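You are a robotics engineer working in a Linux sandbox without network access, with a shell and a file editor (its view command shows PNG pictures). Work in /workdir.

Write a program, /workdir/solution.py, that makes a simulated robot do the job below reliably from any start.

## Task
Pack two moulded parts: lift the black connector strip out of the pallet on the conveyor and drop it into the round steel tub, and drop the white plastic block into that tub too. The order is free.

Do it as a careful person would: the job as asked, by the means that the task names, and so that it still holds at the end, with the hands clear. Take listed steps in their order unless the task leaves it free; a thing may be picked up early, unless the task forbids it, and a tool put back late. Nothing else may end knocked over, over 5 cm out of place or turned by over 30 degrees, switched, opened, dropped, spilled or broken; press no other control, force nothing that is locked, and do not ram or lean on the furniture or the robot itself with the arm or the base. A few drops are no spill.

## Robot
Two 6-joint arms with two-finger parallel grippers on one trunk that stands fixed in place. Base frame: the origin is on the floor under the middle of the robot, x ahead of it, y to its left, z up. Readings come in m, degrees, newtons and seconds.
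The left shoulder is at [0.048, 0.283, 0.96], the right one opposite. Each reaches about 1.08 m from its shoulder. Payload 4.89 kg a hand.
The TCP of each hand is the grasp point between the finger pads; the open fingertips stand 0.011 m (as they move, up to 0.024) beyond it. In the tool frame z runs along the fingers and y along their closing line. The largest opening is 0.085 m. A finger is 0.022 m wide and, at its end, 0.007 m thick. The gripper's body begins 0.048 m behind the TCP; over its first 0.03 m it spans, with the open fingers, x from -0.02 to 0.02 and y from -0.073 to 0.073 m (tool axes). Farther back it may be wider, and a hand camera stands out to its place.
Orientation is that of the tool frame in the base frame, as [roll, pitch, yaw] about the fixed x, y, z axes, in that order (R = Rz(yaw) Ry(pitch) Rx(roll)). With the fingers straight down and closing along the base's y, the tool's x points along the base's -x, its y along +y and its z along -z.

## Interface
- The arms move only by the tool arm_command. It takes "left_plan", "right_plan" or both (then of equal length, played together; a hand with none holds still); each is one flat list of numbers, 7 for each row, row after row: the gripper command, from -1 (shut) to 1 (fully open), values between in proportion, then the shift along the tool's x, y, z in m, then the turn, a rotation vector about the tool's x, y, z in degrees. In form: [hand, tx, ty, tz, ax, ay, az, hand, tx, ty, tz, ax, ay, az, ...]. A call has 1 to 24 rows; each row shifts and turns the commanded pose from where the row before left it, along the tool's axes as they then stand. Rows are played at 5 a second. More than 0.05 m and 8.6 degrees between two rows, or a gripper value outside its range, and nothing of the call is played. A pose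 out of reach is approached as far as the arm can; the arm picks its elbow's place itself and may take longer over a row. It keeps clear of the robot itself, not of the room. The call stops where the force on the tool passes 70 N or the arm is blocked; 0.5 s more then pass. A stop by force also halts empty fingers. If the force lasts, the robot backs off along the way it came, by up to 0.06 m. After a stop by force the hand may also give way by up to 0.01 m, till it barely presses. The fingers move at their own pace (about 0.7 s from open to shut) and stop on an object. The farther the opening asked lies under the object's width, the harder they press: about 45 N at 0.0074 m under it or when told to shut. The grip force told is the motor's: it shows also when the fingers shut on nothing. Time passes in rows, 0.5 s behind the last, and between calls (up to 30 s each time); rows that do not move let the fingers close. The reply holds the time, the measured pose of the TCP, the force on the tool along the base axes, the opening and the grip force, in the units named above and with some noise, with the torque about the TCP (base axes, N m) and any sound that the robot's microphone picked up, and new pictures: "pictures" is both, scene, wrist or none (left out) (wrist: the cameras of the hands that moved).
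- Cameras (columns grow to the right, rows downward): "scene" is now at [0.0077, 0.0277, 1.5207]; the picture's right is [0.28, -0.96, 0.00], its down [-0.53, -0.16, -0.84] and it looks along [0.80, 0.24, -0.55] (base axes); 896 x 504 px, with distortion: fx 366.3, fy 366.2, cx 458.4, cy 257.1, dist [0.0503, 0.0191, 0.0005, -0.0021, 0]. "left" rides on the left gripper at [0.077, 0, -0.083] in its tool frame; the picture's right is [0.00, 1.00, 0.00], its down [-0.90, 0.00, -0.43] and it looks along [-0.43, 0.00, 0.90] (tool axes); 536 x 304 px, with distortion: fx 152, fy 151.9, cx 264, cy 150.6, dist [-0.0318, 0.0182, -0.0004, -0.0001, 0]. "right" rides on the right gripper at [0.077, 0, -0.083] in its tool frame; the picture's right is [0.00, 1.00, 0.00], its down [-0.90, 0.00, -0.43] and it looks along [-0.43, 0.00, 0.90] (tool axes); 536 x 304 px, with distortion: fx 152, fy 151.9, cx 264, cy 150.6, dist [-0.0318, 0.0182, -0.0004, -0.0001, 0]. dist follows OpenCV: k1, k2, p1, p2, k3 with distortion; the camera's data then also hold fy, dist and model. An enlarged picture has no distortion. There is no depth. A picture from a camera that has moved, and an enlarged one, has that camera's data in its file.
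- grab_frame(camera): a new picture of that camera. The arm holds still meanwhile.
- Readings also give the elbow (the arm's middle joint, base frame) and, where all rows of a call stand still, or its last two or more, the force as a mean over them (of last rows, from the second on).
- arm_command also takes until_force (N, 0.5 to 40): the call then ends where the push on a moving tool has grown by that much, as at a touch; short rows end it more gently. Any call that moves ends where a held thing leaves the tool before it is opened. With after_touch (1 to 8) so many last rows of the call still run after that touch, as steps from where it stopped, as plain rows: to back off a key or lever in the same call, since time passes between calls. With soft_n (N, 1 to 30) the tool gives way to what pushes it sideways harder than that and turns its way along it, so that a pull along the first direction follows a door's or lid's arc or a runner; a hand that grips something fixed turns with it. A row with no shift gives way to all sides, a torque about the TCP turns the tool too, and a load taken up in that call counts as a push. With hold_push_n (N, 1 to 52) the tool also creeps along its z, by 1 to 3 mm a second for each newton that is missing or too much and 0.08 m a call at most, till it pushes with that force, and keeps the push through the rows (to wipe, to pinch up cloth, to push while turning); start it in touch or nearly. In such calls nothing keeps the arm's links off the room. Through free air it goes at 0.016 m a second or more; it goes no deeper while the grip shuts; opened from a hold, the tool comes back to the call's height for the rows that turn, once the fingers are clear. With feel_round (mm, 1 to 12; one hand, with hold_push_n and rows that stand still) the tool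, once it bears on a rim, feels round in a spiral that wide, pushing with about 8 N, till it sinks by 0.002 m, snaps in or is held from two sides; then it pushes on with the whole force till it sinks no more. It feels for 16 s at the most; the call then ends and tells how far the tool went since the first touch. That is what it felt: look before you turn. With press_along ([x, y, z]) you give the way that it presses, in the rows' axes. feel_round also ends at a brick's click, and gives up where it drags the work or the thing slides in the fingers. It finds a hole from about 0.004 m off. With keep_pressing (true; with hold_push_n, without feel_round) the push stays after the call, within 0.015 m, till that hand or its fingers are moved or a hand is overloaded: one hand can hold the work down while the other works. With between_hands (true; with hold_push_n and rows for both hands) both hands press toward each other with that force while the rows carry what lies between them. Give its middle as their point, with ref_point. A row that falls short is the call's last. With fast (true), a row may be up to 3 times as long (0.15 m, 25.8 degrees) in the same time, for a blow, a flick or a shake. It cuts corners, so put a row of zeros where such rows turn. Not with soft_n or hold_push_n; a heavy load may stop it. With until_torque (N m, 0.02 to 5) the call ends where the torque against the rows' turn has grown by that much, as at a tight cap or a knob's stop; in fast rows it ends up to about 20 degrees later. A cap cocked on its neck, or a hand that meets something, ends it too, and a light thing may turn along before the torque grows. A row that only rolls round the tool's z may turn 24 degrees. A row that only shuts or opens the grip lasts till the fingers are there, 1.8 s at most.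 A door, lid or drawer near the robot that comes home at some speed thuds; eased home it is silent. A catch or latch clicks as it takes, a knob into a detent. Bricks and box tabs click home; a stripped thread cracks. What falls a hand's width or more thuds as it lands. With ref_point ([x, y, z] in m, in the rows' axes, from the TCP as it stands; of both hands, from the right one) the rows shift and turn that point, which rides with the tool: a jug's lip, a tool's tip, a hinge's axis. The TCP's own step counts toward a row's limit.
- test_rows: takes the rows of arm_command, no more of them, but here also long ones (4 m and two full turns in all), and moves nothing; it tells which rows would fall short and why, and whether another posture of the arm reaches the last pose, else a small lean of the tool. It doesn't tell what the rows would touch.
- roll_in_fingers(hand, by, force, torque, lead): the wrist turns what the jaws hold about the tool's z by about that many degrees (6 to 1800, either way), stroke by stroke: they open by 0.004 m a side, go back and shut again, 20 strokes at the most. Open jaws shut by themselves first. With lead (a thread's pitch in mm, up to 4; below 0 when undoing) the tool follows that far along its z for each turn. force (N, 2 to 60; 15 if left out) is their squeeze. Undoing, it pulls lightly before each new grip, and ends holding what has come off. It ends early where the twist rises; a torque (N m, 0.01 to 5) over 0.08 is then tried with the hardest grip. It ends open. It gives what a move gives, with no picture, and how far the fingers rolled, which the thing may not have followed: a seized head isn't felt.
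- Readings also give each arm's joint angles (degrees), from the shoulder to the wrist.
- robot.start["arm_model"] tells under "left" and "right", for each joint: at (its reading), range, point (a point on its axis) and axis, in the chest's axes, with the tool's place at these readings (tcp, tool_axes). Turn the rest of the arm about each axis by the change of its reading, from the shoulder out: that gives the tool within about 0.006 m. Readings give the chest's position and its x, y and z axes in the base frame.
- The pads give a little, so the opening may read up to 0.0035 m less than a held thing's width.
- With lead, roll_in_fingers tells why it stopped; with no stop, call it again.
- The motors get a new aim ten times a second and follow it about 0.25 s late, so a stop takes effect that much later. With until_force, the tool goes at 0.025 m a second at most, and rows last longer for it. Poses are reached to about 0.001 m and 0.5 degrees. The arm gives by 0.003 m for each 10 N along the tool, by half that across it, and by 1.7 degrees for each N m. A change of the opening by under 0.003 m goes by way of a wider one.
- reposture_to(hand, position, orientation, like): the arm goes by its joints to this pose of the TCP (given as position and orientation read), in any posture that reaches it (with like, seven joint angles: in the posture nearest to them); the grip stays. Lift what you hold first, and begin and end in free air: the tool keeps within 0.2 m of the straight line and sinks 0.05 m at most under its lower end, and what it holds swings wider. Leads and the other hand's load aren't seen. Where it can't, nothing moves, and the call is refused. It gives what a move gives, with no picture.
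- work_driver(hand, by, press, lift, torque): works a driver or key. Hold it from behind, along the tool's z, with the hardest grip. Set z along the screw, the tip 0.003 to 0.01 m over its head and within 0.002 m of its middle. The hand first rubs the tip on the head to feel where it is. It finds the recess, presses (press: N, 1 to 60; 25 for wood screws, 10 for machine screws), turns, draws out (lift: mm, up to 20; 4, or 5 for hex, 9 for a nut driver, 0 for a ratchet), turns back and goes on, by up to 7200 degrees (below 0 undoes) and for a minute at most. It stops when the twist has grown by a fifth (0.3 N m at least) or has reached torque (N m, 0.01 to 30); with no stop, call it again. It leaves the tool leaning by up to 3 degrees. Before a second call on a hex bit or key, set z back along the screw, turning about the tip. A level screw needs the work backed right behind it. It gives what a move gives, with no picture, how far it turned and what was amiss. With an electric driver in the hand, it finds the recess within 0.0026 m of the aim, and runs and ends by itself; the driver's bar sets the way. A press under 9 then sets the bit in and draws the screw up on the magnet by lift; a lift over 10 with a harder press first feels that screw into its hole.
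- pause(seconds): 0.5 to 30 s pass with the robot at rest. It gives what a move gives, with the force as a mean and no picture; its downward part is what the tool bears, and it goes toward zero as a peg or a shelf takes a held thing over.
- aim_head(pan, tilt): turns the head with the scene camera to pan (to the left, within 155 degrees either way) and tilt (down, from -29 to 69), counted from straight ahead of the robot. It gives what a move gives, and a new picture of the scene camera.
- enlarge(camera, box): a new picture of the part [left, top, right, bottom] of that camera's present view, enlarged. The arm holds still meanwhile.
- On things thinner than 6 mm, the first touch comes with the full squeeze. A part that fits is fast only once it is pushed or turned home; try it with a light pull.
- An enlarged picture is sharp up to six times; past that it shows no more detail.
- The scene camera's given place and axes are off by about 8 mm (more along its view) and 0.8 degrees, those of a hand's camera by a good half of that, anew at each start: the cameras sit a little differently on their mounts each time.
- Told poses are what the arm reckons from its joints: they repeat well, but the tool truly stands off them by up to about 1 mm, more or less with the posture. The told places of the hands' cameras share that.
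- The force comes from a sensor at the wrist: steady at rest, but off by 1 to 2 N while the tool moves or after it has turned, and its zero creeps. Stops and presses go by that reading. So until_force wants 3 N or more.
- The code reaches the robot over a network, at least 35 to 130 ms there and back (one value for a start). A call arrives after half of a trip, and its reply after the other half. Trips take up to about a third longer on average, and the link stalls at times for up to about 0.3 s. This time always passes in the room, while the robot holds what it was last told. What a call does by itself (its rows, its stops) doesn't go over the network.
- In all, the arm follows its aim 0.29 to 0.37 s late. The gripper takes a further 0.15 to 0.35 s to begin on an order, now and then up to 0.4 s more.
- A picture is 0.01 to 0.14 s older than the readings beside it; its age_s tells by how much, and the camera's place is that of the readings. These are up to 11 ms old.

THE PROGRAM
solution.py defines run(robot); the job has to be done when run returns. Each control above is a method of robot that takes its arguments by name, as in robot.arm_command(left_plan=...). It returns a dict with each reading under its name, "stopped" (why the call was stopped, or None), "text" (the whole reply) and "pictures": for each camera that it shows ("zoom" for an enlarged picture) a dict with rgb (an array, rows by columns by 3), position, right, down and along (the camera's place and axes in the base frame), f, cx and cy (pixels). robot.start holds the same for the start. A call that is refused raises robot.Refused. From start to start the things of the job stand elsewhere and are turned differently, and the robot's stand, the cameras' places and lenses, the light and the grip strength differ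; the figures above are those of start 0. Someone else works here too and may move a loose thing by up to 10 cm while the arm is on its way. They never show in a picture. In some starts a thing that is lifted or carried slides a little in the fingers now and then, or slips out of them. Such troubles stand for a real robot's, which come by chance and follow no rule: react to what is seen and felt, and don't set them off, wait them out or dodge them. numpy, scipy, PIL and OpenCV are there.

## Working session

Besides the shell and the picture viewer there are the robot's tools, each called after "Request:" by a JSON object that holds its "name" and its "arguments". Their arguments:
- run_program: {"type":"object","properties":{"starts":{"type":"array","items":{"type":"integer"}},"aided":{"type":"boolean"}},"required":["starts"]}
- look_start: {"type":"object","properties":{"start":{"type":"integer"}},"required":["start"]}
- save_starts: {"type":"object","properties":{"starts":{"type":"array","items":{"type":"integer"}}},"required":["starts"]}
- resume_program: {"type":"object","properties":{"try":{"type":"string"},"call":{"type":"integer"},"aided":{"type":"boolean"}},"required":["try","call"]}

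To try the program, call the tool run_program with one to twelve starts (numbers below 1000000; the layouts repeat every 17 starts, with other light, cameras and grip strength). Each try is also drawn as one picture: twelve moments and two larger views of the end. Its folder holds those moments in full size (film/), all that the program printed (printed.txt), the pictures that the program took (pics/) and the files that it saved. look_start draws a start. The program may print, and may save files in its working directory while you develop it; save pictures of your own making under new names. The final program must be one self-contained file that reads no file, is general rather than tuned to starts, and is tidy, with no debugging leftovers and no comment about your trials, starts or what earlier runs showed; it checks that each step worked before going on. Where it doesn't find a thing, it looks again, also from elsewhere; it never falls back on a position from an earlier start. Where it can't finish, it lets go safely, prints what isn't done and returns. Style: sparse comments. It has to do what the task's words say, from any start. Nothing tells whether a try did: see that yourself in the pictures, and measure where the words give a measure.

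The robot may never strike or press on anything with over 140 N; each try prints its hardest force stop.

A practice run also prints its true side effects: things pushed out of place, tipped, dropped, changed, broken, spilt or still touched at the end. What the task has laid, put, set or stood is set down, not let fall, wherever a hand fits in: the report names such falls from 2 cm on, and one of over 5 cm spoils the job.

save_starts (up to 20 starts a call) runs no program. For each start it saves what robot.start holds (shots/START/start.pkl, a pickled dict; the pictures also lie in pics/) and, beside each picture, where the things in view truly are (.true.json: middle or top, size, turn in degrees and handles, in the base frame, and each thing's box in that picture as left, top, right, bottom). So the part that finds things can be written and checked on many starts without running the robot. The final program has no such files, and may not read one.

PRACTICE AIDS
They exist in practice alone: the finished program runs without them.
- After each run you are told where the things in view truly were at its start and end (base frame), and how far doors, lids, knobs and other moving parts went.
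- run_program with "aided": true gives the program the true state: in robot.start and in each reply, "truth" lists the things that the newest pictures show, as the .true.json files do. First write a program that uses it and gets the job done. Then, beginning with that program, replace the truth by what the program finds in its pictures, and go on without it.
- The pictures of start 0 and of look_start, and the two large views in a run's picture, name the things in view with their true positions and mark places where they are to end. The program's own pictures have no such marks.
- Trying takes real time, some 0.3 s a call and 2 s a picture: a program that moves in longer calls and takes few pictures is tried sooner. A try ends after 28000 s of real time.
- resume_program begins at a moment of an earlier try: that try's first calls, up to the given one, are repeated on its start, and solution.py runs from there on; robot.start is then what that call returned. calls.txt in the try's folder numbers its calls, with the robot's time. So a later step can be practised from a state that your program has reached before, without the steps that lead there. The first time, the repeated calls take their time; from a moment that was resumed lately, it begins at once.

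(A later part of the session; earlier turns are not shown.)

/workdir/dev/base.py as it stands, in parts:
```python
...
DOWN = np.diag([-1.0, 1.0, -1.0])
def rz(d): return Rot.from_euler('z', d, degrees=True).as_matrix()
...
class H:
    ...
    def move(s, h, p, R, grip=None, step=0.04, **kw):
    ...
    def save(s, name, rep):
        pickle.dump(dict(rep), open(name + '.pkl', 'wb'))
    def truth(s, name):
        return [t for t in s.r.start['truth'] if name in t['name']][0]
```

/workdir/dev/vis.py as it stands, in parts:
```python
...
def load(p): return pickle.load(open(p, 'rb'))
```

View /workdir/pics/a.png

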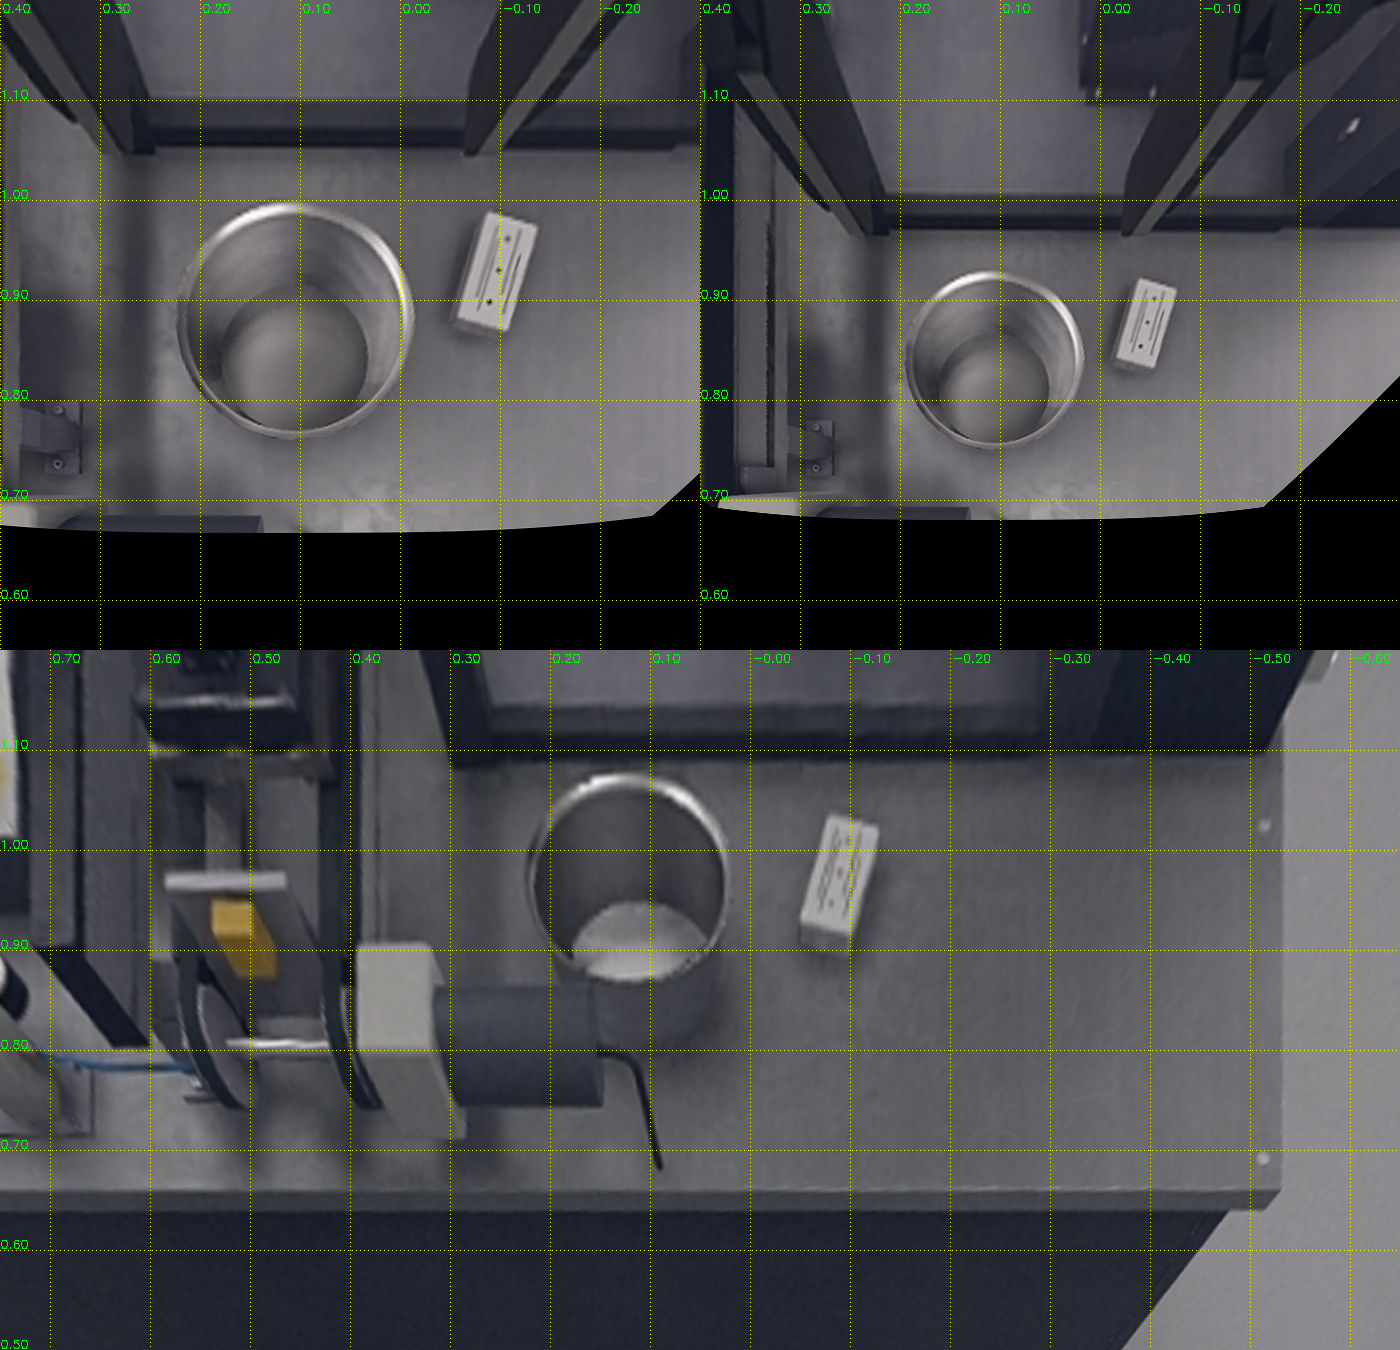

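```bash
cd /workdir; cat dev/base.py > solution.py; cat >> solution.py <<'EOF'

def project(c, P):
    d = np.array(P) - c['position']
    x, y, z = d @ c['right'], d @ c['down'], d @ c['along']
    return c['cx'] + c['f'] * x / z, c['cy'] + c['f'] * y / z

def run(robot):
    h = H(robot)
    S = np.array(h.truth('strip')['centre']); T = np.array(h.truth('tub')['centre']); B = np.array(h.truth('block')['centre'])
    h.move('right', [0.45, -0.55, 1.2], DOWN)
    for i, p in enumerate([[0.62, 0.36, 1.1], [0.62, 0.2, 1.1], [0.62, 0.5, 1.1]]):
        h.move('left', p, DOWN)
        h.save(f'c{i}', robot.enlarge(camera='left', box=[80, 0, 450, 210]))
    # profile of the left gripper seen by the head
    h.move('left', [0.5, 0.05, 1.25], DOWN)
    r = robot.aim_head(pan=5, tilt=25); c = r['pictures']['scene']
    u, v = project(c, [0.5, 0.05, 1.31])
    for i, g in enumerate([1, 0.4, -0.1]):
        h.move('left', [0.5, 0.05, 1.25], DOWN, grip=g); h.st = robot.pause(seconds=1); print(g, h.st['left_opening'])
        h.save(f'g{i}', robot.enlarge(camera='scene', box=[int(u - 130), int(v - 73), int(u + 130), int(v + 73)]))
        h.save(f'w{i}', robot.grab_frame(camera='left'))
    h.move('left', [0.5, 0.05, 1.25], rz(90) @ DOWN)
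    h.save(f'g3', robot.enlarge(camera='scene', box=[int(u - 130), int(v - 73), int(u + 130), int(v + 73)]))
    h.move('left', [0.45, 0.62, 1.2], DOWN)
    h.move('right', [0.75, -0.3, 1.0], DOWN)
    for g in (1, 0.7, 0.4, -0.1, -0.5):
        h.move('right', [0.75, -0.3, 0.84], DOWN, grip=g); h.st = robot.pause(seconds=1)
        r = h.move('right', [0.75, -0.3, 0.80], DOWN, step=0.004, until_force=4)
        print('TOUCH', g, r['right_opening'], r['right_position'], r['right_ft_force'], r['stopped'], r['clock'])
        h.move('right', [0.75, -0.3, 0.84], DOWN)
    print(r['text'])
EOF
```

```text
(no output)
```

Request:
{"name": "run_program", "arguments": {"starts": [0], "aided": true}}

```text
start 0: the program ran to its end; ended at 64 s after 45 calls; force stops 0; side effects: none; picture: runs/003_start0/film.png
truly, at the start (base frame, m): connector strip middle [0.893, 0.391, 0.987], turned -180.0 degrees; steel rinse tub middle [0.84, 0.108, 0.838], turned 173.0 degrees; white nylon block middle [0.914, -0.08, 0.811], turned 164.0 degrees
truly, at the end (base frame, m): connector strip middle [0.893, 0.391, 0.987], turned -180.0 degrees; steel rinse tub middle [0.84, 0.108, 0.838], turned 173.0 degrees; white nylon block middle [0.914, -0.08, 0.811], turned 164.0 degrees; pressure knob middle [0.725, 0.685, 0.878], turned to 120.0 degrees (shut 0.0, open 240.0)
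truly, parts that move: pressure knob turns from 0 (shut) to 240 (open) degrees: 120 at the start, 120 to 120 on the way, 120 at the end; air valve turns from 0 (shut) to 90 (open) degrees: 90 at the start, 90 to 90 on the way, 90 at the end; emergency stop slides from 0 (shut) to 8 (open) mm: 0 at the start, 0 to 0 on the way, 0 at the end
ht want [ 0.75 -0.3   0.84] got [0.7502, -0.3009, 0.84] [180.0, 0.1, -180.0] None [-1.2, 37.6, 0.0, 85.6, 123.3, 90.0, -1.2]
right want [ 0.75 -0.3   0.8 ] got [0.7504, -0.2999, 0.8224] [180.0, 0.0, -180.0] stopped in row 7 (right hand): the force on the tool changed by as much as was asked; the commanded pose now lies on the row's line, as far along as the tool got [-1.1, 39.0, 0.0, 86.2, 125.2, 90.0, -1.1]
TOUCH -0.1 0.0385 [0.7504, -0.2999, 0.8224] [0.8, 0.2, 0.8] stopped in row 7 (right hand): the force on the tool changed by as much as was asked; the commanded pose now lies on the row's line, as far along as the tool got 57.5
right want [ 0.75 -0.3   0.84] got [0.7502, -0.2999, 0.8396] [180.0, 0.1, -180.0] None [-1.1, 37.6, 0.0, 85.6, 123.4, 90.0, -1.1]
right want [ 0.75 -0.3   0.84] got [0.7502, -0.2999, 0.8399] [180.0, 0.1, -180.0] None [-1.1, 37.6, 0.0, 85.6, 123.3, 90.0, -1.1]
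right want [ 0.75 -0.3   0.8 ] got [0.7504, -0.2998, 0.8238] [180.0, -0.2, -180.0] stopped in row 7 (right hand): the force on the tool changed by as much as was asked; the commanded pose now lies on the row's line, as far along as the tool got [-1.1, 38.9, 0.0, 86.0, 124.7, 90.0, -1.1]
TOUCH -0.5 0.0213 [0.7504, -0.2998, 0.8238] [-0.2, -0.1, 1.8] stopped in row 7 (right hand): the force on the tool changed by as much as was asked; the commanded pose now lies on the row's line, as far along as the tool got 63.4
right want [ 0.75 -0.3   0.84] got [0.7494, -0.2999, 0.8397] [-179.9, -0.2, -180.0] None [-1.1, 37.6, 0.0, 85.5, 123.0, 90.1, -1.1]
clock: 63.4
left_position: [0.4475, 0.6196, 1.1988]
left_orientation: [-180.0, 0.2, -179.5]
left_ft_force: [0.3, -0.2, -0.4]
left_moment: [0.02, 0.06, 0.02]
left_opening: 0.0385
left_grasp_force: 0.1
left_joint angles: [-45.2, -9.9, 0.0, 90.8, 81.1, 89.9, -44.7]
left_elbow: [0.013, 0.3631, 1.3789]
right_position: [0.7504, -0.2998, 0.8238]
right_orientation: [180.0, -0.2, -180.0]
right_ft_force: [-0.2, -0.1, 1.8]
right_moment: [0.03, 0.0, 0.03]
right_opening: 0.0213
right_grasp_force: 0.1
right_joint angles: [-1.1, 38.9, 0.0, 86.0, 124.7, 90.0, -1.1]
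right_elbow: [0.3271, -0.4179, 1.2909]
right joints allow a turn about the tool's z of: [170.0, -170.0]
chest position: [0.0, 0.0001, 0.9601]
chest axes: [[1.0, 0.0, 0.0], [0.0, 1.0, 0.0], [0.0, 0.0, 1.0]]
head pan, tilt: [5.0, 25.0]
stopped in row 7 (right hand): the force on the tool changed by as much as was asked; the commanded pose now lies on the row's line, as far along as the tool got
```

```bash
cd /workdir/dev; grep TOUCH ../runs/003_start0/printed.txt | cut -c1-70; python3 -c "
from vis import *
d='../runs/003_start0/'
def side(n,x,yspan=0.13):
    r=load(d+n+'.pkl'); c=r['pictures']['zoom']; p=np.array(r['left_position']); res=0.0006
    Z,Y=np.meshgrid(np.arange(0.17,-0.05,-res),np.arange(yspan,-yspan,-res),indexing='ij')
    uv=project(c,np.stack([np.full_like(Y,p[0]+x),p[1]+Y,p[2]+Z],-1)).astype(np.float32)
    im=cv2.remap(np.ascontiguousarray(c['rgb'][...,::-1]),uv[...,0],uv[...,1],cv2.INTER_CUBIC)
    im=(255*(im/255.)**0.7).astype(np.uint8)
    for z in np.arange(-0.04,0.17,0.02):
        k=int((0.17-z)/res); im[k,::5]=(0,255,255); cv2.putText(im,'%.2f'%z,(0,k),0,.35,(0,255,0))
    for y in np.arange(-0.12,0.121,0.02):
        k=int((yspan-y)/res); im[::5,k]=(0,255,255) if abs(y)>1e-3 else (0,0,255)
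    return im
a=np.hstack([side(n,0) for n in ('g0','g1','g2','g3')])
b=np.hstack([load(d+f'c{i}.pkl')['pictures']['zoom']['rgb'][...,::-1] for i in range(3)])
W=max(a.shape[1],b.shape[1]); pad=lambda m:np.pad(m,((0,0),(0,W-m.shape[1]),(0,0)))
print(a.shape,b.shape)
cv2.imwrite('../pics/a.png',np.vstack([pad(a),pad(b)]))
"
```

```text
TOUCH 1 0.0853 [0.7507, -0.3, 0.8107] [0.1, 0.2, 1.2] stopped in row 1
TOUCH 0.7 0.0725 [0.7501, -0.2999, 0.8153] [0.6, 0.1, 0.9] stopped in 
TOUCH 0.4 0.0592 [0.7506, -0.2997, 0.8187] [-0.2, -0.8, 1.5] stopped i
TOUCH -0.1 0.0385 [0.7504, -0.2999, 0.8224] [0.8, 0.2, 0.8] stopped in
TOUCH -0.5 0.0213 [0.7504, -0.2998, 0.8238] [-0.2, -0.1, 1.8] stopped Traceback (most recent call last):
  File "<string>", line 15, in <module>
    a=np.hstack([side(n,0) for n in ('g0','g1','g2','g3')])
                 ~~~~^^^^^
  File "<string>", line 5, in side
    r=load(d+n+'.pkl'); c=r['pictures']['zoom']; p=np.array(r['left_position']); res=0.0006
                                                            ~^^^^^^^^^^^^^^^^^
KeyError: 'left_position'
```

View /workdir/pics/a.png

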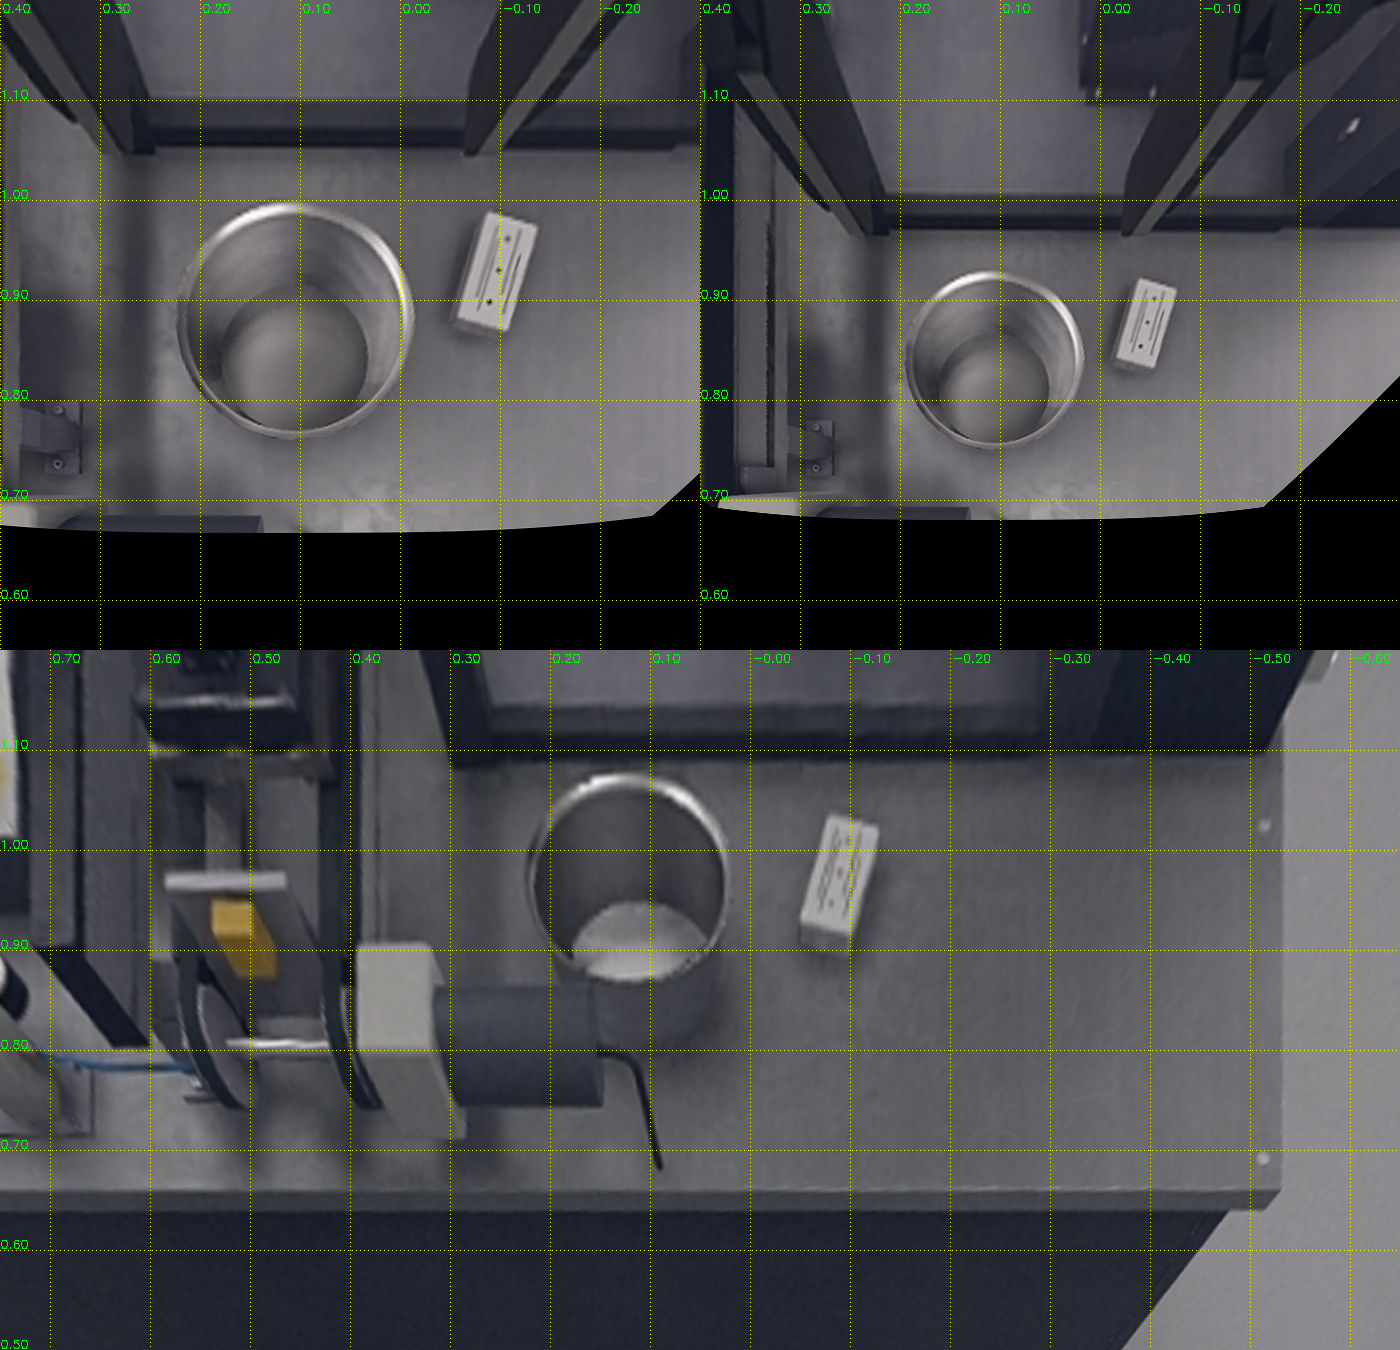

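```bash
cd /workdir/dev; python3 -c "
from vis import *
d='../runs/003_start0/'
print(load(d+'g0.pkl').keys(), load(d+'w0.pkl').keys())
def side(n,x,yspan=0.11):
    r=load(d+n+'.pkl'); c=r['pictures']['zoom']; p=np.array([0.5,0.05,1.25]); res=0.00055
    Z,Y=np.meshgrid(np.arange(0.17,-0.05,-res),np.arange(yspan,-yspan,-res),indexing='ij')
    uv=project(c,np.stack([np.full_like(Y,p[0]+x),p[1]+Y,p[2]+Z],-1)).astype(np.float32)
    im=cv2.remap(np.ascontiguousarray(c['rgb'][...,::-1]),uv[...,0],uv[...,1],cv2.INTER_CUBIC)
    im=(255*(im/255.)**0.7).astype(np.uint8)
    for z in np.arange(-0.04,0.17,0.02):
        k=int((0.17-z)/res); im[k,::5]=(0,255,255); cv2.putText(im,'%.2f'%z,(0,k),0,.35,(0,255,0))
    for y in np.arange(-0.10,0.101,0.02):
        k=int((yspan-y)/res); im[::5,k]=(0,255,255) if abs(y)>1e-3 else (0,0,255)
    return im
a=np.hstack([side(n,0) for n in ('g0','g1','g2','g3')])
b=np.hstack([load(d+f'c{i}.pkl')['pictures']['zoom']['rgb'][...,::-1] for i in range(3)])
W=max(a.shape[1],b.shape[1]); pad=lambda m:np.pad(m,((0,0),(0,W-m.shape[1]),(0,0)))
print(a.shape,b.shape)
cv2.imwrite('../pics/b.png',np.vstack([pad(a),pad(b)]))
"
```

```text
dict_keys(['stopped', 'text', '3.47 times; it has an f, cx and cy of its own', 'truth', 'pictures']) dict_keys(['stopped', 'text', 'taken', 'truth', 'pictures'])
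(400, 1600, 3) (306, 1608, 3)
```

View /workdir/pics/b.png

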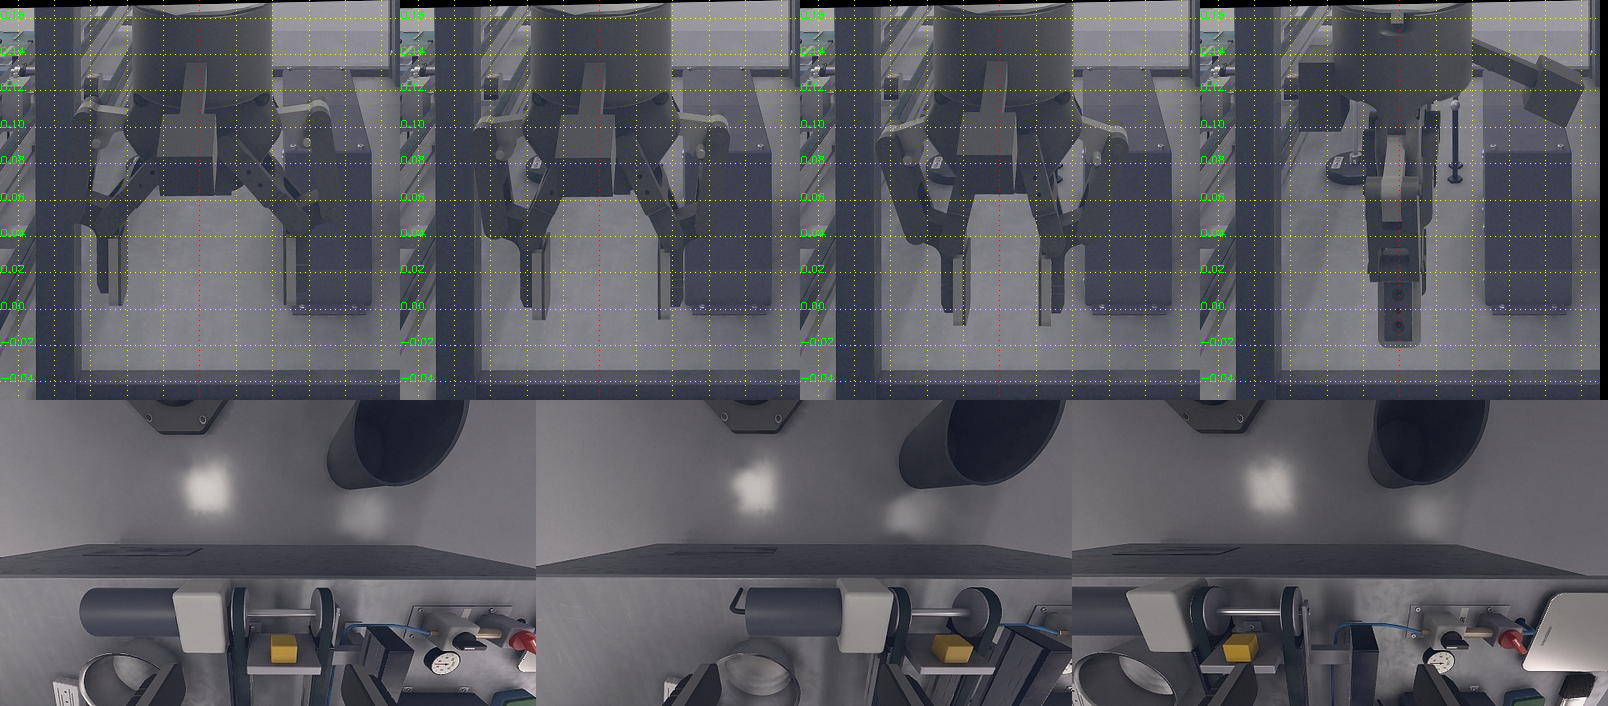

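```bash
cd /workdir/dev; python3 -c "
from vis import *
np.set_printoptions(precision=4,suppress=True)
d='../runs/003_start0/'
C=[load(d+f'c{i}.pkl')['pictures']['zoom'] for i in range(3)]
def tri(name,*obs):
    A=np.zeros((3,3));b=np.zeros(3)
    for i,u,v in obs:
        c=C[i];u-=536*i;v-=400
        r=c['along']+(u-c['cx'])/c['f']*c['right']+(v-c['cy'])/c['f']*c['down'];r/=np.linalg.norm(r)
        M=np.eye(3)-np.outer(r,r);A+=M;b+=M@c['position']
    p=np.linalg.solve(A,b);print(name,p,p-[0.893,0.391,0])
tri('gearbox a',(0,174,592),(1,839,592),(2,1128,592))
tri('gearbox b',(0,224,652),(1,884,652))
tri('stop a',(0,247,662),(1,912,662),(2,1201,662))
tri('stop b',(0,320,662),(1,988,662),(2,1274,662))
tri('duct a',(0,366,627),(2,1351,627))
tri('duct b',(0,393,627),(2,1375,627))
tri('motor end',(0,81,612),(1,747,612))
tri('belt',(0,237,620),(1,901,620))
tri('yellow',(0,284,655),(1,958,655),(2,1237,655))
tri('cable',(0,160,612),(1,732,608))
for i in (0,2,5,8):
  s=load(f'../shots/{i}/start.pkl')
  for h in ('left','right'):
    m=s['arm_model'][h]; P=np.array(m['point']);A=np.array(m['axis']);q=np.array(m['at'])
    # undo the readings to get the zero pose
    from scipy.spatial.transform import Rotation as Rot
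    pts=np.vstack([P,m['tcp']]);ax=np.vstack([A,m['tool_axes']])
    for j in range(7):
        R=Rot.from_rotvec(-np.radians(q[j])*ax[j]).as_matrix()
        pts[j+1:]=(pts[j+1:]-pts[j])@R.T+pts[j]; ax[j+1:]=ax[j+1:]@R.T
    if i==0: print(h,pts,ax,sep='\n')
    else: print(h,pts[-1])
"
```

```text
gearbox a [0.6266 0.2454 0.9282] [-0.2664 -0.1456  0.9282]
gearbox b [0.7027 0.3055 0.9447] [-0.1903 -0.0855  0.9447]
stop a [0.7039 0.3345 0.965 ] [-0.1891 -0.0565  0.965 ]
stop b [0.7019 0.4239 0.9679] [-0.1911  0.0329  0.9679]
duct a [0.7038 0.5206 0.872 ] [-0.1892  0.1296  0.872 ]
duct b [0.6984 0.5571 0.8824] [-0.1946  0.1661  0.8824]
motor end [0.6494 0.1316 0.9361] [-0.2436 -0.2594  0.9361]
belt [0.6613 0.3237 0.9348] [-0.2317 -0.0673  0.9348]
yellow [0.6902 0.3816 0.9701] [-0.2028 -0.0094  0.9701]
cable [ 0.9129 -0.1059  0.303 ] [ 0.0199 -0.4969  0.303 ]
left
[[0.06   0.42   0.    ]
 [0.06   0.282  0.    ]
 [0.06   0.282  0.    ]
 [0.06   0.413  0.425 ]
 [0.06   0.413  0.817 ]
 [0.06   0.286  0.817 ]
 [0.16   0.186  0.817 ]
 [0.16   0.0439 0.8171]]
[[ 0.      0.     -1.    ]
 [ 0.0001  1.      0.    ]
 [ 0.      0.      0.    ]
 [ 0.0001  1.      0.    ]
 [-0.0001 -1.     -0.    ]
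 [ 1.     -0.0001 -0.0001]
 [-0.      1.     -0.0001]
 [-1.     -0.      0.0002]
 [-0.0002 -0.0001 -1.    ]
 [ 0.     -1.      0.0001]]
right
[[ 0.06   -0.42    0.    ]
 [ 0.06   -0.282   0.    ]
 [ 0.06   -0.282   0.    ]
 [ 0.06   -0.413   0.425 ]
 [ 0.0601 -0.413   0.817 ]
 [ 0.0601 -0.286   0.817 ]
 [ 0.1601 -0.186   0.8169]
 [ 0.1601 -0.044   0.8169]]
[[ 0.      0.      1.    ]
 [-0.0001  1.      0.    ]
 [ 0.      0.      0.    ]
 [-0.0001  1.      0.    ]
 [ 0.0001 -1.     -0.    ]
 [-1.     -0.0001  0.0001]
 [-0.0001  1.     -0.    ]
 [-1.     -0.0001  0.0003]
 [ 0.0003  0.      1.    ]
 [-0.0001  1.     -0.    ]]
left [0.1601 0.0439 0.8171]
right [ 0.1599 -0.0439  0.8171]
left [0.1601 0.0439 0.8169]
right [ 0.1601 -0.044   0.817 ]
left [0.16   0.044  0.8169]
right [ 0.16   -0.044   0.8172]
```

```bash
cd /workdir/dev; cat > p0_head.py <<'EOF'
"""Packs the white block and the black connector strip into the steel tub.

The head camera finds things roughly and the hand cameras exactly. Hand poses are chosen with a model of the arms'
reach and of the room around the bench. A part that no single arm can bring to the tub is passed on over the bench.
"""
from dataclasses import dataclass
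from itertools import product

import cv2
import numpy as np
from scipy.spatial.transform import Rotation

UP = np.array([0.0, 0.0, 1.0])
FINGERS_DOWN = np.diag([-1.0, 1.0, -1.0])
SIDES = {"left": 1, "right": -1}

ARM_BASE = np.array([0.06, 0.42, 0.96])
UPPER_ARM, FOREARM, WRIST_ASIDE, WRIST_LINK, TOOL_LENGTH = 0.425, 0.392, 0.134, 0.1, 0.242
MAX_STRETCH = 0.81
MAX_TWIST = np.radians(168)
MAX_OPENING = 0.0853

BENCH_Z, PALLET_Z, NEST_Z = 0.8, 0.98, 0.984
TUB_FLOOR_Z, TUB_RIM_Z, TUB_FLOOR_RADIUS, TUB_RIM_RADIUS = 0.803, 0.875, 0.072, 0.0845

# Boxes (low corner, high corner); x and y count from the pallet's nest.
FIXTURES = np.array([
    [[0.150, -0.95, 0.8], [1.000, -0.105, 2.0]],   # enclosure
    [[-0.27, -0.085, 0.8], [1.000, 0.900, 0.94]],  # conveyor and the controls beyond it
    [[-0.27, -0.300, 0.8], [-0.185, 0.00, 0.945]],  # drive
    [[-0.225, -0.06, 0.8], [-0.178, 0.04, 0.972]],  # end stop
    [[-0.075, -0.075, 0.8], [0.090, 0.06, PALLET_Z]],
])
FREE_BENCH = np.array([[-0.255, -0.91], [0.15, -0.085]])


class Trouble(Exception):
    """A step did not work out."""


@dataclass
class Sighting:
    """A part as it lies: length, width and height in size, and the lowest z that the fingertips may go to."""
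    centre: np.ndarray
    yaw: float
    size: np.ndarray
    floor: float
    score: float = 1.0

    def corners(self):
        return self.centre + (np.array(list(product((-0.5, 0.5), repeat=3))) * self.size) @ turn(self.yaw).T


def turn(yaw):
    return Rotation.from_rotvec(np.multiply.outer(yaw, UP)).as_matrix()


def unit(v):
    return v / np.linalg.norm(v, axis=-1, keepdims=True)


def dot(a, b):
    return np.sum(a * b, axis=-1)


def wrap(angle, period=2 * np.pi):
    return (angle + period / 2) % period - period / 2


EOF
cat > p2_plan.py <<'EOF'
# ---------------------------------------------------------------- planning

def attitude(yaw, lean):
    """Tool axes for a yaw about the vertical followed by a lean (a level rotation vector)."""
    return Rotation.from_rotvec(lean).as_matrix() @ turn(yaw) @ FINGERS_DOWN


def yaw_and_lean(axes):
    normal = np.cross(-UP, axes[:, 2])
    lean = normal / np.sinc(np.arccos(np.clip(-axes[2, 2], -1, 1)) / np.pi)
    upright = Rotation.from_rotvec(-lean).as_matrix() @ axes @ FINGERS_DOWN
    return np.arctan2(upright[1, 0], upright[0, 0]), lean


def fingertip(opening):
    """How far the fingertips stand beyond the TCP."""
    return np.interp(opening, [0.02, 0.0385, 0.059, 0.0725, MAX_OPENING], [0.024, 0.0225, 0.019, 0.0155, 0.011])


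def tip_corners(opening):
    half = opening / 2
    return np.array(list(product((-0.011, 0.011), (-half - 0.007, half + 0.007), (fingertip(opening),))))


def hand_balls(opening):
    """The gripper and its camera as balls (x, y, z, radius) in the tool frame."""
    half, tip = opening / 2, fingertip(opening)
    balls = [(0.085, 0, -0.098, 0.025), (0.055, 0, -0.115, 0.014), (0, 0, -0.1, 0.042), (0, 0, -0.13, 0.05)]
    for s in (-1, 1):
        balls += [(x, s * (half + 0.004), tip - 0.004, 0.0045) for x in (-0.007, 0.007)]
        balls += [(x, s * (half + 0.007), tip - back, 0.008) for x in (-0.004, 0.004) for back in (0.014, 0.03)]
        balls += [(0, s * 0.018, -0.068, 0.022)]
        balls += list(np.linspace((0, s * (half + 0.013), tip - 0.05, 0.015), (0, s * 0.057, -0.092, 0.017), 4))
    return np.array(balls)


def shoulder(side):
    return ARM_BASE * [1, SIDES[side], 1]


def posture(side, places, axes):
    """Elbow-up inverse kinematics for many poses: stretch, last joint's angle and points along the links."""
    sign, base, z = SIDES[side], shoulder(side), axes[:, :, 2]
    wrist = places - TOOL_LENGTH * z
    offset = wrist - base
    radius = np.maximum(np.hypot(offset[:, 0], offset[:, 1]), 2 * WRIST_ASIDE)
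    heading = np.arctan2(offset[:, 1], offset[:, 0]) + sign * np.arcsin(WRIST_ASIDE / radius)
    across = np.stack([-np.sin(heading), np.cos(heading), 0 * heading], -1)
    link = unit(np.cross(z, across))
    knee = wrist - WRIST_LINK * link
    forearm_end = knee + sign * WRIST_ASIDE * across
    stretch = np.linalg.norm(forearm_end - base, axis=-1)
    along = unit(forearm_end - base)
    ahead = np.minimum((stretch ** 2 + UPPER_ARM ** 2 - FOREARM ** 2) / (2 * stretch), UPPER_ARM)[:, None]
    elbow = base + ahead * along + np.sqrt(UPPER_ARM ** 2 - ahead ** 2) * np.cross(along, across)
    twist = np.arctan2(dot(link, axes[:, :, 1]), -dot(link, axes[:, :, 0]))
    links = np.concatenate([np.linspace(elbow, forearm_end, 10, axis=1),
                            np.linspace(forearm_end + sign * 0.03 * across, knee, 5, axis=1),
                            np.linspace(knee - 0.03 * link, wrist, 4, axis=1),
                            np.linspace(wrist - 0.03 * z, wrist + 0.08 * z, 4, axis=1)], axis=1)
    return stretch, twist, links


@dataclass
class Move:
    """A hand pose at a part or at its destination, reached straight down from hover metres above."""
    side: str
    place: np.ndarray
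    axes: np.ndarray
    opening: float
    hover: float
    cost: float

    def above(self):
        return self.place + self.hover * UP

    def load(self, part):
        return (part.corners() - self.place) @ self.axes


class Cell:
    """What is known of the room, and the poses and paths that fit into it."""
    LINK_RADIUS, HAND_MARGIN = 0.062, 0.003

    def __init__(self):
        self.nest = None
        self.tub = None

    def distance(self, points):
        """From points to the nearest fixture or to the tub's wall."""
        nearest = np.full(points.shape[:-1], np.inf)
        if self.nest is not None:
            for low, high in FIXTURES + [*self.nest, 0]:
                out = np.maximum(low - points, points - high)
                gap = np.linalg.norm(np.maximum(out, 0), axis=-1) + np.minimum(out.max(axis=-1), 0)
                nearest = np.minimum(nearest, gap)
        if self.tub is not None:
            radial = np.linalg.norm(points[..., :2] - self.tub, axis=-1) - TUB_FLOOR_RADIUS
            section = np.stack([radial, points[..., 2] - BENCH_Z], -1)
            wall = np.array([TUB_RIM_RADIUS - TUB_FLOOR_RADIUS, TUB_RIM_Z - 0.002 - BENCH_Z])
            foot = np.clip(section @ wall / (wall @ wall), 0, 1)[..., None] * wall
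            nearest = np.minimum(nearest, np.linalg.norm(section - foot, axis=-1) - 0.0035)
        return nearest

    def clearance(self, side, places, axes, opening, load=None):
        """Room to spare at each pose; -1 where the arm does not get there."""
        stretch, twist, links = posture(side, places, axes)
        balls = hand_balls(opening)
        if load is not None:
            outline = ((load[:, None] + load[None]) / 2).reshape(-1, 3)
            balls = np.vstack([balls, np.c_[np.unique(outline.round(4), axis=0), np.full(27, 0.002)]])
        points = places[:, None] + np.einsum("nij,kj->nki", axes, balls[:, :3])
        room = np.minimum((self.distance(points) - balls[:, 3] - self.HAND_MARGIN).min(axis=1),
                          self.distance(links).min(axis=1) - self.LINK_RADIUS)
        return np.where((stretch < MAX_STRETCH) & (np.abs(twist) < MAX_TWIST), room, -1.0)

    def cheapest(self, side, places, axes, costs, opening, hovers, load=None):
        """The best of the given poses that is free all the way down from its hover; tight ones count as dearer."""
        hovers = np.broadcast_to(hovers, costs.shape)
        stretch, twist, _ = posture(side, places + hovers[:, None] * UP, axes)
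        usable = np.flatnonzero((stretch < MAX_STRETCH) & (np.abs(twist) < MAX_TWIST))
        order = usable[np.argsort(costs[usable])]
        best = None
        for first in range(0, len(order), 100):
            batch = order[first:first + 100]
            if best is not None and costs[batch[0]] > best.cost:
                break
            room = np.full(len(batch), np.inf)
            for share in np.linspace(0, 1, 7):
                free = room >= 0
                if free.any():
                    i = batch[free]
                    raised = places[i] + share * hovers[i, None] * UP
                    room[free] = np.minimum(room[free], self.clearance(side, raised, axes[i], opening, load))
            total = np.where(room >= 0, costs[batch] + 1.5 * np.maximum(0.012 - room, 0), np.inf)
            k = np.argmin(total)
            if total[k] < (np.inf if best is None else best.cost):
                best = Move(side, places[batch[k]], axes[batch[k]], opening, hovers[batch[k]], total[k])
        return best

    def grasp(self, side, part):
        """Across the part's middle, with the fingers as upright and as low as they may be."""
        flip, pitch, roll = np.radians(list(product((0, 180), range(-35, 36, 5), range(-12, 13, 3)))).T
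        axes = turn(part.yaw + flip) @ Rotation.from_euler("yx", np.c_[pitch, roll]).as_matrix() @ FINGERS_DOWN
        width = part.size[1]
        costs = 0.05 * pitch ** 2 + 0.6 * roll ** 2 + 0.001 * np.abs(wrap(part.yaw + flip))
        options = []
        for spare, extra in ((0.026, 0), (0.014, 0.01)):
            tips = np.vstack([tip_corners(width), tip_corners(width + spare)])
            places = part.centre - axes[:, :, 2] * (fingertip(width) - 0.008)
            places[:, 2] = part.floor + 0.002 - (axes[:, 2] @ tips.T).min(axis=1)
            options.append(self.cheapest(side, places, axes, costs + extra, width + spare, 0.06))
        return min(filter(None, options), key=lambda move: move.cost, default=None)

    def release(self, side, axes_now, load, width, surface):
        """Over the tub's middle, with the part as level and as near the surface below it as the arm allows."""
        leans = [np.zeros(3)] + [np.radians(by) * turn(np.radians(to))[:, 0]
                                 for by in (6, 12, 18, 24, 30) for to in range(0, 360, 30)]
        shifts = [np.zeros(3)] + [0.012 * turn(np.radians(to))[:, 0] for to in range(0, 360, 60)]
        spins, gaps = np.radians(np.arange(-180, 180, 15)), [0.004, 0.012, 0.02, 0.03]
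        lean, spin, shift, gap = (np.array(values)[index.ravel()] for values, index in
                                  zip((leans, spins, shifts, gaps), np.indices((len(leans), len(spins), 7, 4))))
        axes = attitude(yaw_and_lean(axes_now)[0] + spin, lean)
        middle, lowest = axes @ load.mean(axis=0), (axes[:, 2] @ load.T).min(axis=1)
        places = [*self.tub, 0] + shift - middle
        places[:, 2] = surface + gap - lowest
        fall = gap + middle[:, 2] - lowest
        costs = fall + 0.5 * np.linalg.norm(shift, axis=1) + 0.002 * np.abs(spin) + 0.01 * dot(lean, lean)
        return self.cheapest(side, places, axes, costs, width + 0.012, TUB_RIM_Z + 0.03 - surface - gap, load)

    def direct(self, part, sides, surface):
        """The best grasp from which the same arm also gets the part into the tub."""
        options = []
        for grasp in filter(None, (self.grasp(side, part) for side in sides)):
            release = self.release(grasp.side, grasp.axes, grasp.load(part), part.size[1], surface)
            if release:
                options.append((grasp.cost + release.cost, grasp))
        return min(options, key=lambda option: option[0], default=(None, None))[1]

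    def pass_on(self, side, axes_now, load, part, surface):
        """Where to set the part down on the bench so that the other arm can finish."""
        other = "left" if side == "right" else "right"
        low, high = FREE_BENCH + self.nest + [[0.08], [-0.08]]
        spots = [np.array([x, y, BENCH_Z + part.size[2] / 2])
                 for x in np.arange(low[0], high[0], 0.03) for y in np.arange(low[1], high[1], 0.03)
                 if np.linalg.norm([x, y] - self.tub) > 0.19]
        spots.sort(key=lambda spot: max(np.linalg.norm(spot - shoulder(s)) for s in SIDES))
        heading = axes_now @ (load[4] - load[0])
        for spot, yaw in product(spots[:40], (0, np.pi / 2)):
            axes = turn(yaw - np.arctan2(heading[1], heading[0]) + np.array([0, np.pi])) @ axes_now
            costs = np.array([0.002 * abs(wrap(yaw_and_lean(a)[0] - yaw_and_lean(axes_now)[0])) for a in axes])
            move = self.cheapest(side, spot - axes @ load.mean(axis=0), axes, costs, part.size[1] + 0.016, 0.05, load)
            laid = Sighting(spot, yaw, part.size, BENCH_Z)
            if move and self.direct(laid, [other], surface):
                return move, laid
        return None, None

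    def path(self, side, start, goal, opening, load=None):
        """Poses from start to goal: straight if that is free, else by way of points higher up and nearer the robot."""
        (yaw0, lean0), (yaw1, lean1) = yaw_and_lean(start[1]), yaw_and_lean(goal[1])
        ends = [self.clearance(side, place[None], axes[None], opening, load)[0] for place, axes in (start, goal)]
        spin = wrap(yaw1 - yaw0)
        detours = sorted(product((0, 0.04, 0.08, 0.14, 0.2), (0, 0.04, 0.1, 0.2)), key=sum)
        for (rise, back), by in product(detours, (spin, spin - np.copysign(2 * np.pi, spin))):
            knots = np.array([[*start[0], yaw0, *lean0]] * 2 + [[*goal[0], yaw0 + by, *lean1]] * 2)
            for knot in knots[1:3]:
                knot[:2] -= back * unit(knot[:2] - shoulder(side)[:2])
                knot[2] = max(knot[2], min(start[0][2], goal[0][2]) + rise)
            steps = [knots[:1]]
            for a, b in zip(knots, knots[1:]):
                angle = abs(b[3] - a[3]) + np.linalg.norm(b[4:] - a[4:])
                count = int(np.ceil(max(np.linalg.norm(b[:3] - a[:3]) / 0.015, angle / np.radians(3.5))))
                steps.append(np.linspace(a, b, count + 1)[1:])
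            steps = np.vstack(steps)
            places, axes = steps[:, :3], attitude(steps[:, 3], steps[:, 4:])
            from_ends = [np.linalg.norm(places - end[0], axis=1) for end in (start, goal)]
            wanted = np.minimum(0.02, np.minimum(*(room - 0.003 + 0.15 * d for room, d in zip(ends, from_ends))))
            twist = posture(side, places, axes)[1]
            if (self.clearance(side, places, axes, opening, load) >= wanted).all() and \
                    np.abs(np.diff(twist)).max(initial=0) < 1:
                return list(zip(places, axes))[::-2][::-1]
        raise Trouble(f"no free way for the {side} arm")


EOF
cat > t_plan.py <<'EOF'
import json, pickle, time
exec(open('p0_head.py').read()+open('p2_plan.py').read())
np.set_printoptions(precision=3, suppress=True)
def desc(m):
    if m is None: return 'None'
    y,l=yaw_and_lean(m.axes); st,tw,_=posture(m.side,m.place[None],m.axes[None])
    return f'{m.side[0]} z={m.place[2]:.3f} yaw={np.degrees(y):.0f} lean={np.degrees(np.linalg.norm(l)):.0f} ty={np.degrees(np.arcsin(m.axes[2,1])):.0f} c={m.cost:.3f}'
for i in range(17):
    T={t['name'].split()[-1]:t for t in json.load(open(f'../shots/{i}/pics/000_scene.true.json'))['things']}
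    s=pickle.load(open(f'../shots/{i}/start.pkl','rb'))
    if i<2:
        for h in SIDES:
            R=Rotation.from_euler('xyz',s[h+'_orientation'],degrees=True).as_matrix()
            st,tw,l=posture(h,np.array([s[h+'_position']]),R[None]); print(np.degrees(tw),l[0,0],s[h+'_elbow'],s[h+'_joint angles'])
    c=Cell(); c.nest=np.array(T['strip']['centre'][:2]); c.tub=np.array(T['tub']['centre'][:2])
    t0=time.time(); out=[]
    for n,fl,su in (('block',BENCH_Z,TUB_FLOOR_Z),('strip',NEST_Z,TUB_FLOOR_Z+.022)):
        p=Sighting(np.array(T[n]['centre']),np.radians(T[n]['yaw']),np.array(T[n]['size']),fl)
        g=c.direct(p,SIDES,su)
        if g: r=c.release(g.side,g.axes,g.load(p),p.size[1],su); out.append(desc(g)+' -> '+desc(r)); c.path(g.side,(g.above(),g.axes),(r.above(),r.axes),p.size[1],g.load(p))
        else:
            g=c.grasp('right',p); m,l=c.pass_on('right',g.axes,g.load(p),p,su) if g else (None,None); out.append('RELAY '+desc(g)+' -> '+desc(m)+str(l and l.centre))
    print(i,' | '.join(out),'%.1fs'%(time.time()-t0))
EOF
python3 t_plan.py
```

```text
[-4.92] [0.034 0.422 1.384] [0.0331, 0.4152, 1.3841] [4.9, -3.6, 0.0, 81.6, 78.0, 90.0, 4.9]
[30.644] [ 0.039 -0.432  1.384] [0.0362, -0.4259, 1.3841] [30.7, -3.1, 0.0, 76.7, 73.5, 90.0, 30.7]
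0 r z=0.823 yaw=-16 lean=5 ty=0 c=0.001 -> r z=0.836 yaw=29 lean=12 ty=0 c=0.029 | l z=1.010 yaw=0 lean=5 ty=0 c=0.009 -> l z=0.861 yaw=-15 lean=6 ty=-2 c=0.013 0.4s
[5.029] [-0.02   0.413  1.377] [-0.019, 0.4059, 1.3769] [-4.9, -10.9, 0.0, 81.7, 70.8, 90.0, -5.0]
[25.467] [ 0.082 -0.409  1.384] [0.079, -0.403, 1.3839] [25.4, 3.4, 0.0, 81.0, 84.4, 90.0, 25.4]
1 l z=0.825 yaw=-40 lean=20 ty=0 c=0.007 -> l z=0.835 yaw=-55 lean=18 ty=-2 c=0.026 | l z=1.010 yaw=0 lean=5 ty=0 c=0.009 -> l z=0.860 yaw=0 lean=6 ty=-0 c=0.012 0.4s
2 r z=0.823 yaw=76 lean=0 ty=0 c=0.001 -> r z=0.830 yaw=106 lean=0 ty=0 c=0.023 | l z=1.010 yaw=0 lean=5 ty=0 c=0.009 -> l z=0.861 yaw=15 lean=6 ty=-2 c=0.013 0.4s
3 l z=0.823 yaw=-89 lean=0 ty=0 c=0.002 -> l z=0.840 yaw=-29 lean=12 ty=-0 c=0.031 | l z=1.010 yaw=0 lean=5 ty=0 c=0.009 -> l z=0.863 yaw=30 lean=12 ty=-10 c=0.016 0.4s
4 r z=0.823 yaw=77 lean=0 ty=0 c=0.001 -> r z=0.830 yaw=77 lean=0 ty=0 c=0.022 | l z=1.010 yaw=0 lean=5 ty=0 c=0.009 -> l z=0.860 yaw=60 lean=6 ty=-0 c=0.014 0.3s
5 r z=0.823 yaw=80 lean=0 ty=0 c=0.001 -> r z=0.849 yaw=35 lean=24 ty=-2 c=0.041 | l z=1.010 yaw=0 lean=5 ty=0 c=0.009 -> l z=0.863 yaw=30 lean=12 ty=-10 c=0.016 0.3s
6 RELAY r z=0.824 yaw=37 lean=10 ty=0 c=0.002 -> r z=0.824 yaw=180 lean=10 ty=0 c=0.005[0.718 0.011 0.811] | l z=1.010 yaw=0 lean=5 ty=0 c=0.009 -> l z=0.860 yaw=0 lean=6 ty=-0 c=0.012 0.4s
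7 RELAY r z=0.823 yaw=51 lean=0 ty=0 c=0.001 -> r z=0.823 yaw=-0 lean=0 ty=0 c=0.012[ 0.718 -0.039  0.811] | l z=1.010 yaw=0 lean=5 ty=0 c=0.009 -> l z=0.860 yaw=-0 lean=6 ty=3 c=0.013 0.4s
8 r z=0.823 yaw=9 lean=0 ty=0 c=0.000 -> r z=0.830 yaw=9 lean=0 ty=0 c=0.022 | l z=1.010 yaw=0 lean=5 ty=0 c=0.009 -> l z=0.860 yaw=0 lean=6 ty=-0 c=0.012 0.3s
9 r z=0.827 yaw=-79 lean=9 ty=9 c=0.016 -> r z=0.854 yaw=-109 lean=24 ty=4 c=0.041 | l z=1.010 yaw=0 lean=5 ty=0 c=0.009 -> l z=0.860 yaw=0 lean=6 ty=-0 c=0.012 0.3s
10 l z=0.823 yaw=70 lean=0 ty=0 c=0.001 -> l z=0.830 yaw=70 lean=0 ty=0 c=0.022 | l z=1.010 yaw=0 lean=5 ty=0 c=0.009 -> l z=0.860 yaw=0 lean=6 ty=-0 c=0.012 0.4s
11 r z=0.823 yaw=61 lean=0 ty=0 c=0.001 -> r z=0.832 yaw=61 lean=6 ty=6 c=0.024 | l z=1.010 yaw=0 lean=5 ty=0 c=0.009 -> l z=0.862 yaw=-60 lean=6 ty=-5 c=0.017 0.3s
12 r z=0.823 yaw=-1 lean=0 ty=0 c=0.000 -> r z=0.844 yaw=29 lean=18 ty=0 c=0.036 | l z=1.010 yaw=0 lean=5 ty=0 c=0.009 -> l z=0.863 yaw=0 lean=12 ty=-10 c=0.015 0.3s
13 l z=0.825 yaw=-22 lean=15 ty=0 c=0.004 -> l z=0.835 yaw=-22 lean=12 ty=-2 c=0.025 | l z=1.010 yaw=0 lean=5 ty=0 c=0.009 -> l z=0.863 yaw=0 lean=12 ty=-10 c=0.015 0.3s
14 l z=0.824 yaw=-55 lean=10 ty=0 c=0.002 -> l z=0.833 yaw=-55 lean=12 ty=-1 c=0.024 | l z=1.010 yaw=0 lean=5 ty=0 c=0.009 -> l z=0.861 yaw=-45 lean=6 ty=-2 c=0.014 0.5s
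15 r z=0.823 yaw=-36 lean=0 ty=0 c=0.001 -> r z=0.830 yaw=-36 lean=0 ty=0 c=0.022 | l z=1.010 yaw=0 lean=5 ty=0 c=0.009 -> l z=0.860 yaw=30 lean=6 ty=3 c=0.014 0.3s
16 r z=0.823 yaw=-69 lean=0 ty=0 c=0.001 -> r z=0.830 yaw=-69 lean=0 ty=0 c=0.022 | l z=1.010 yaw=0 lean=5 ty=0 c=0.009 -> l z=0.863 yaw=0 lean=12 ty=-10 c=0.015 0.3s
```

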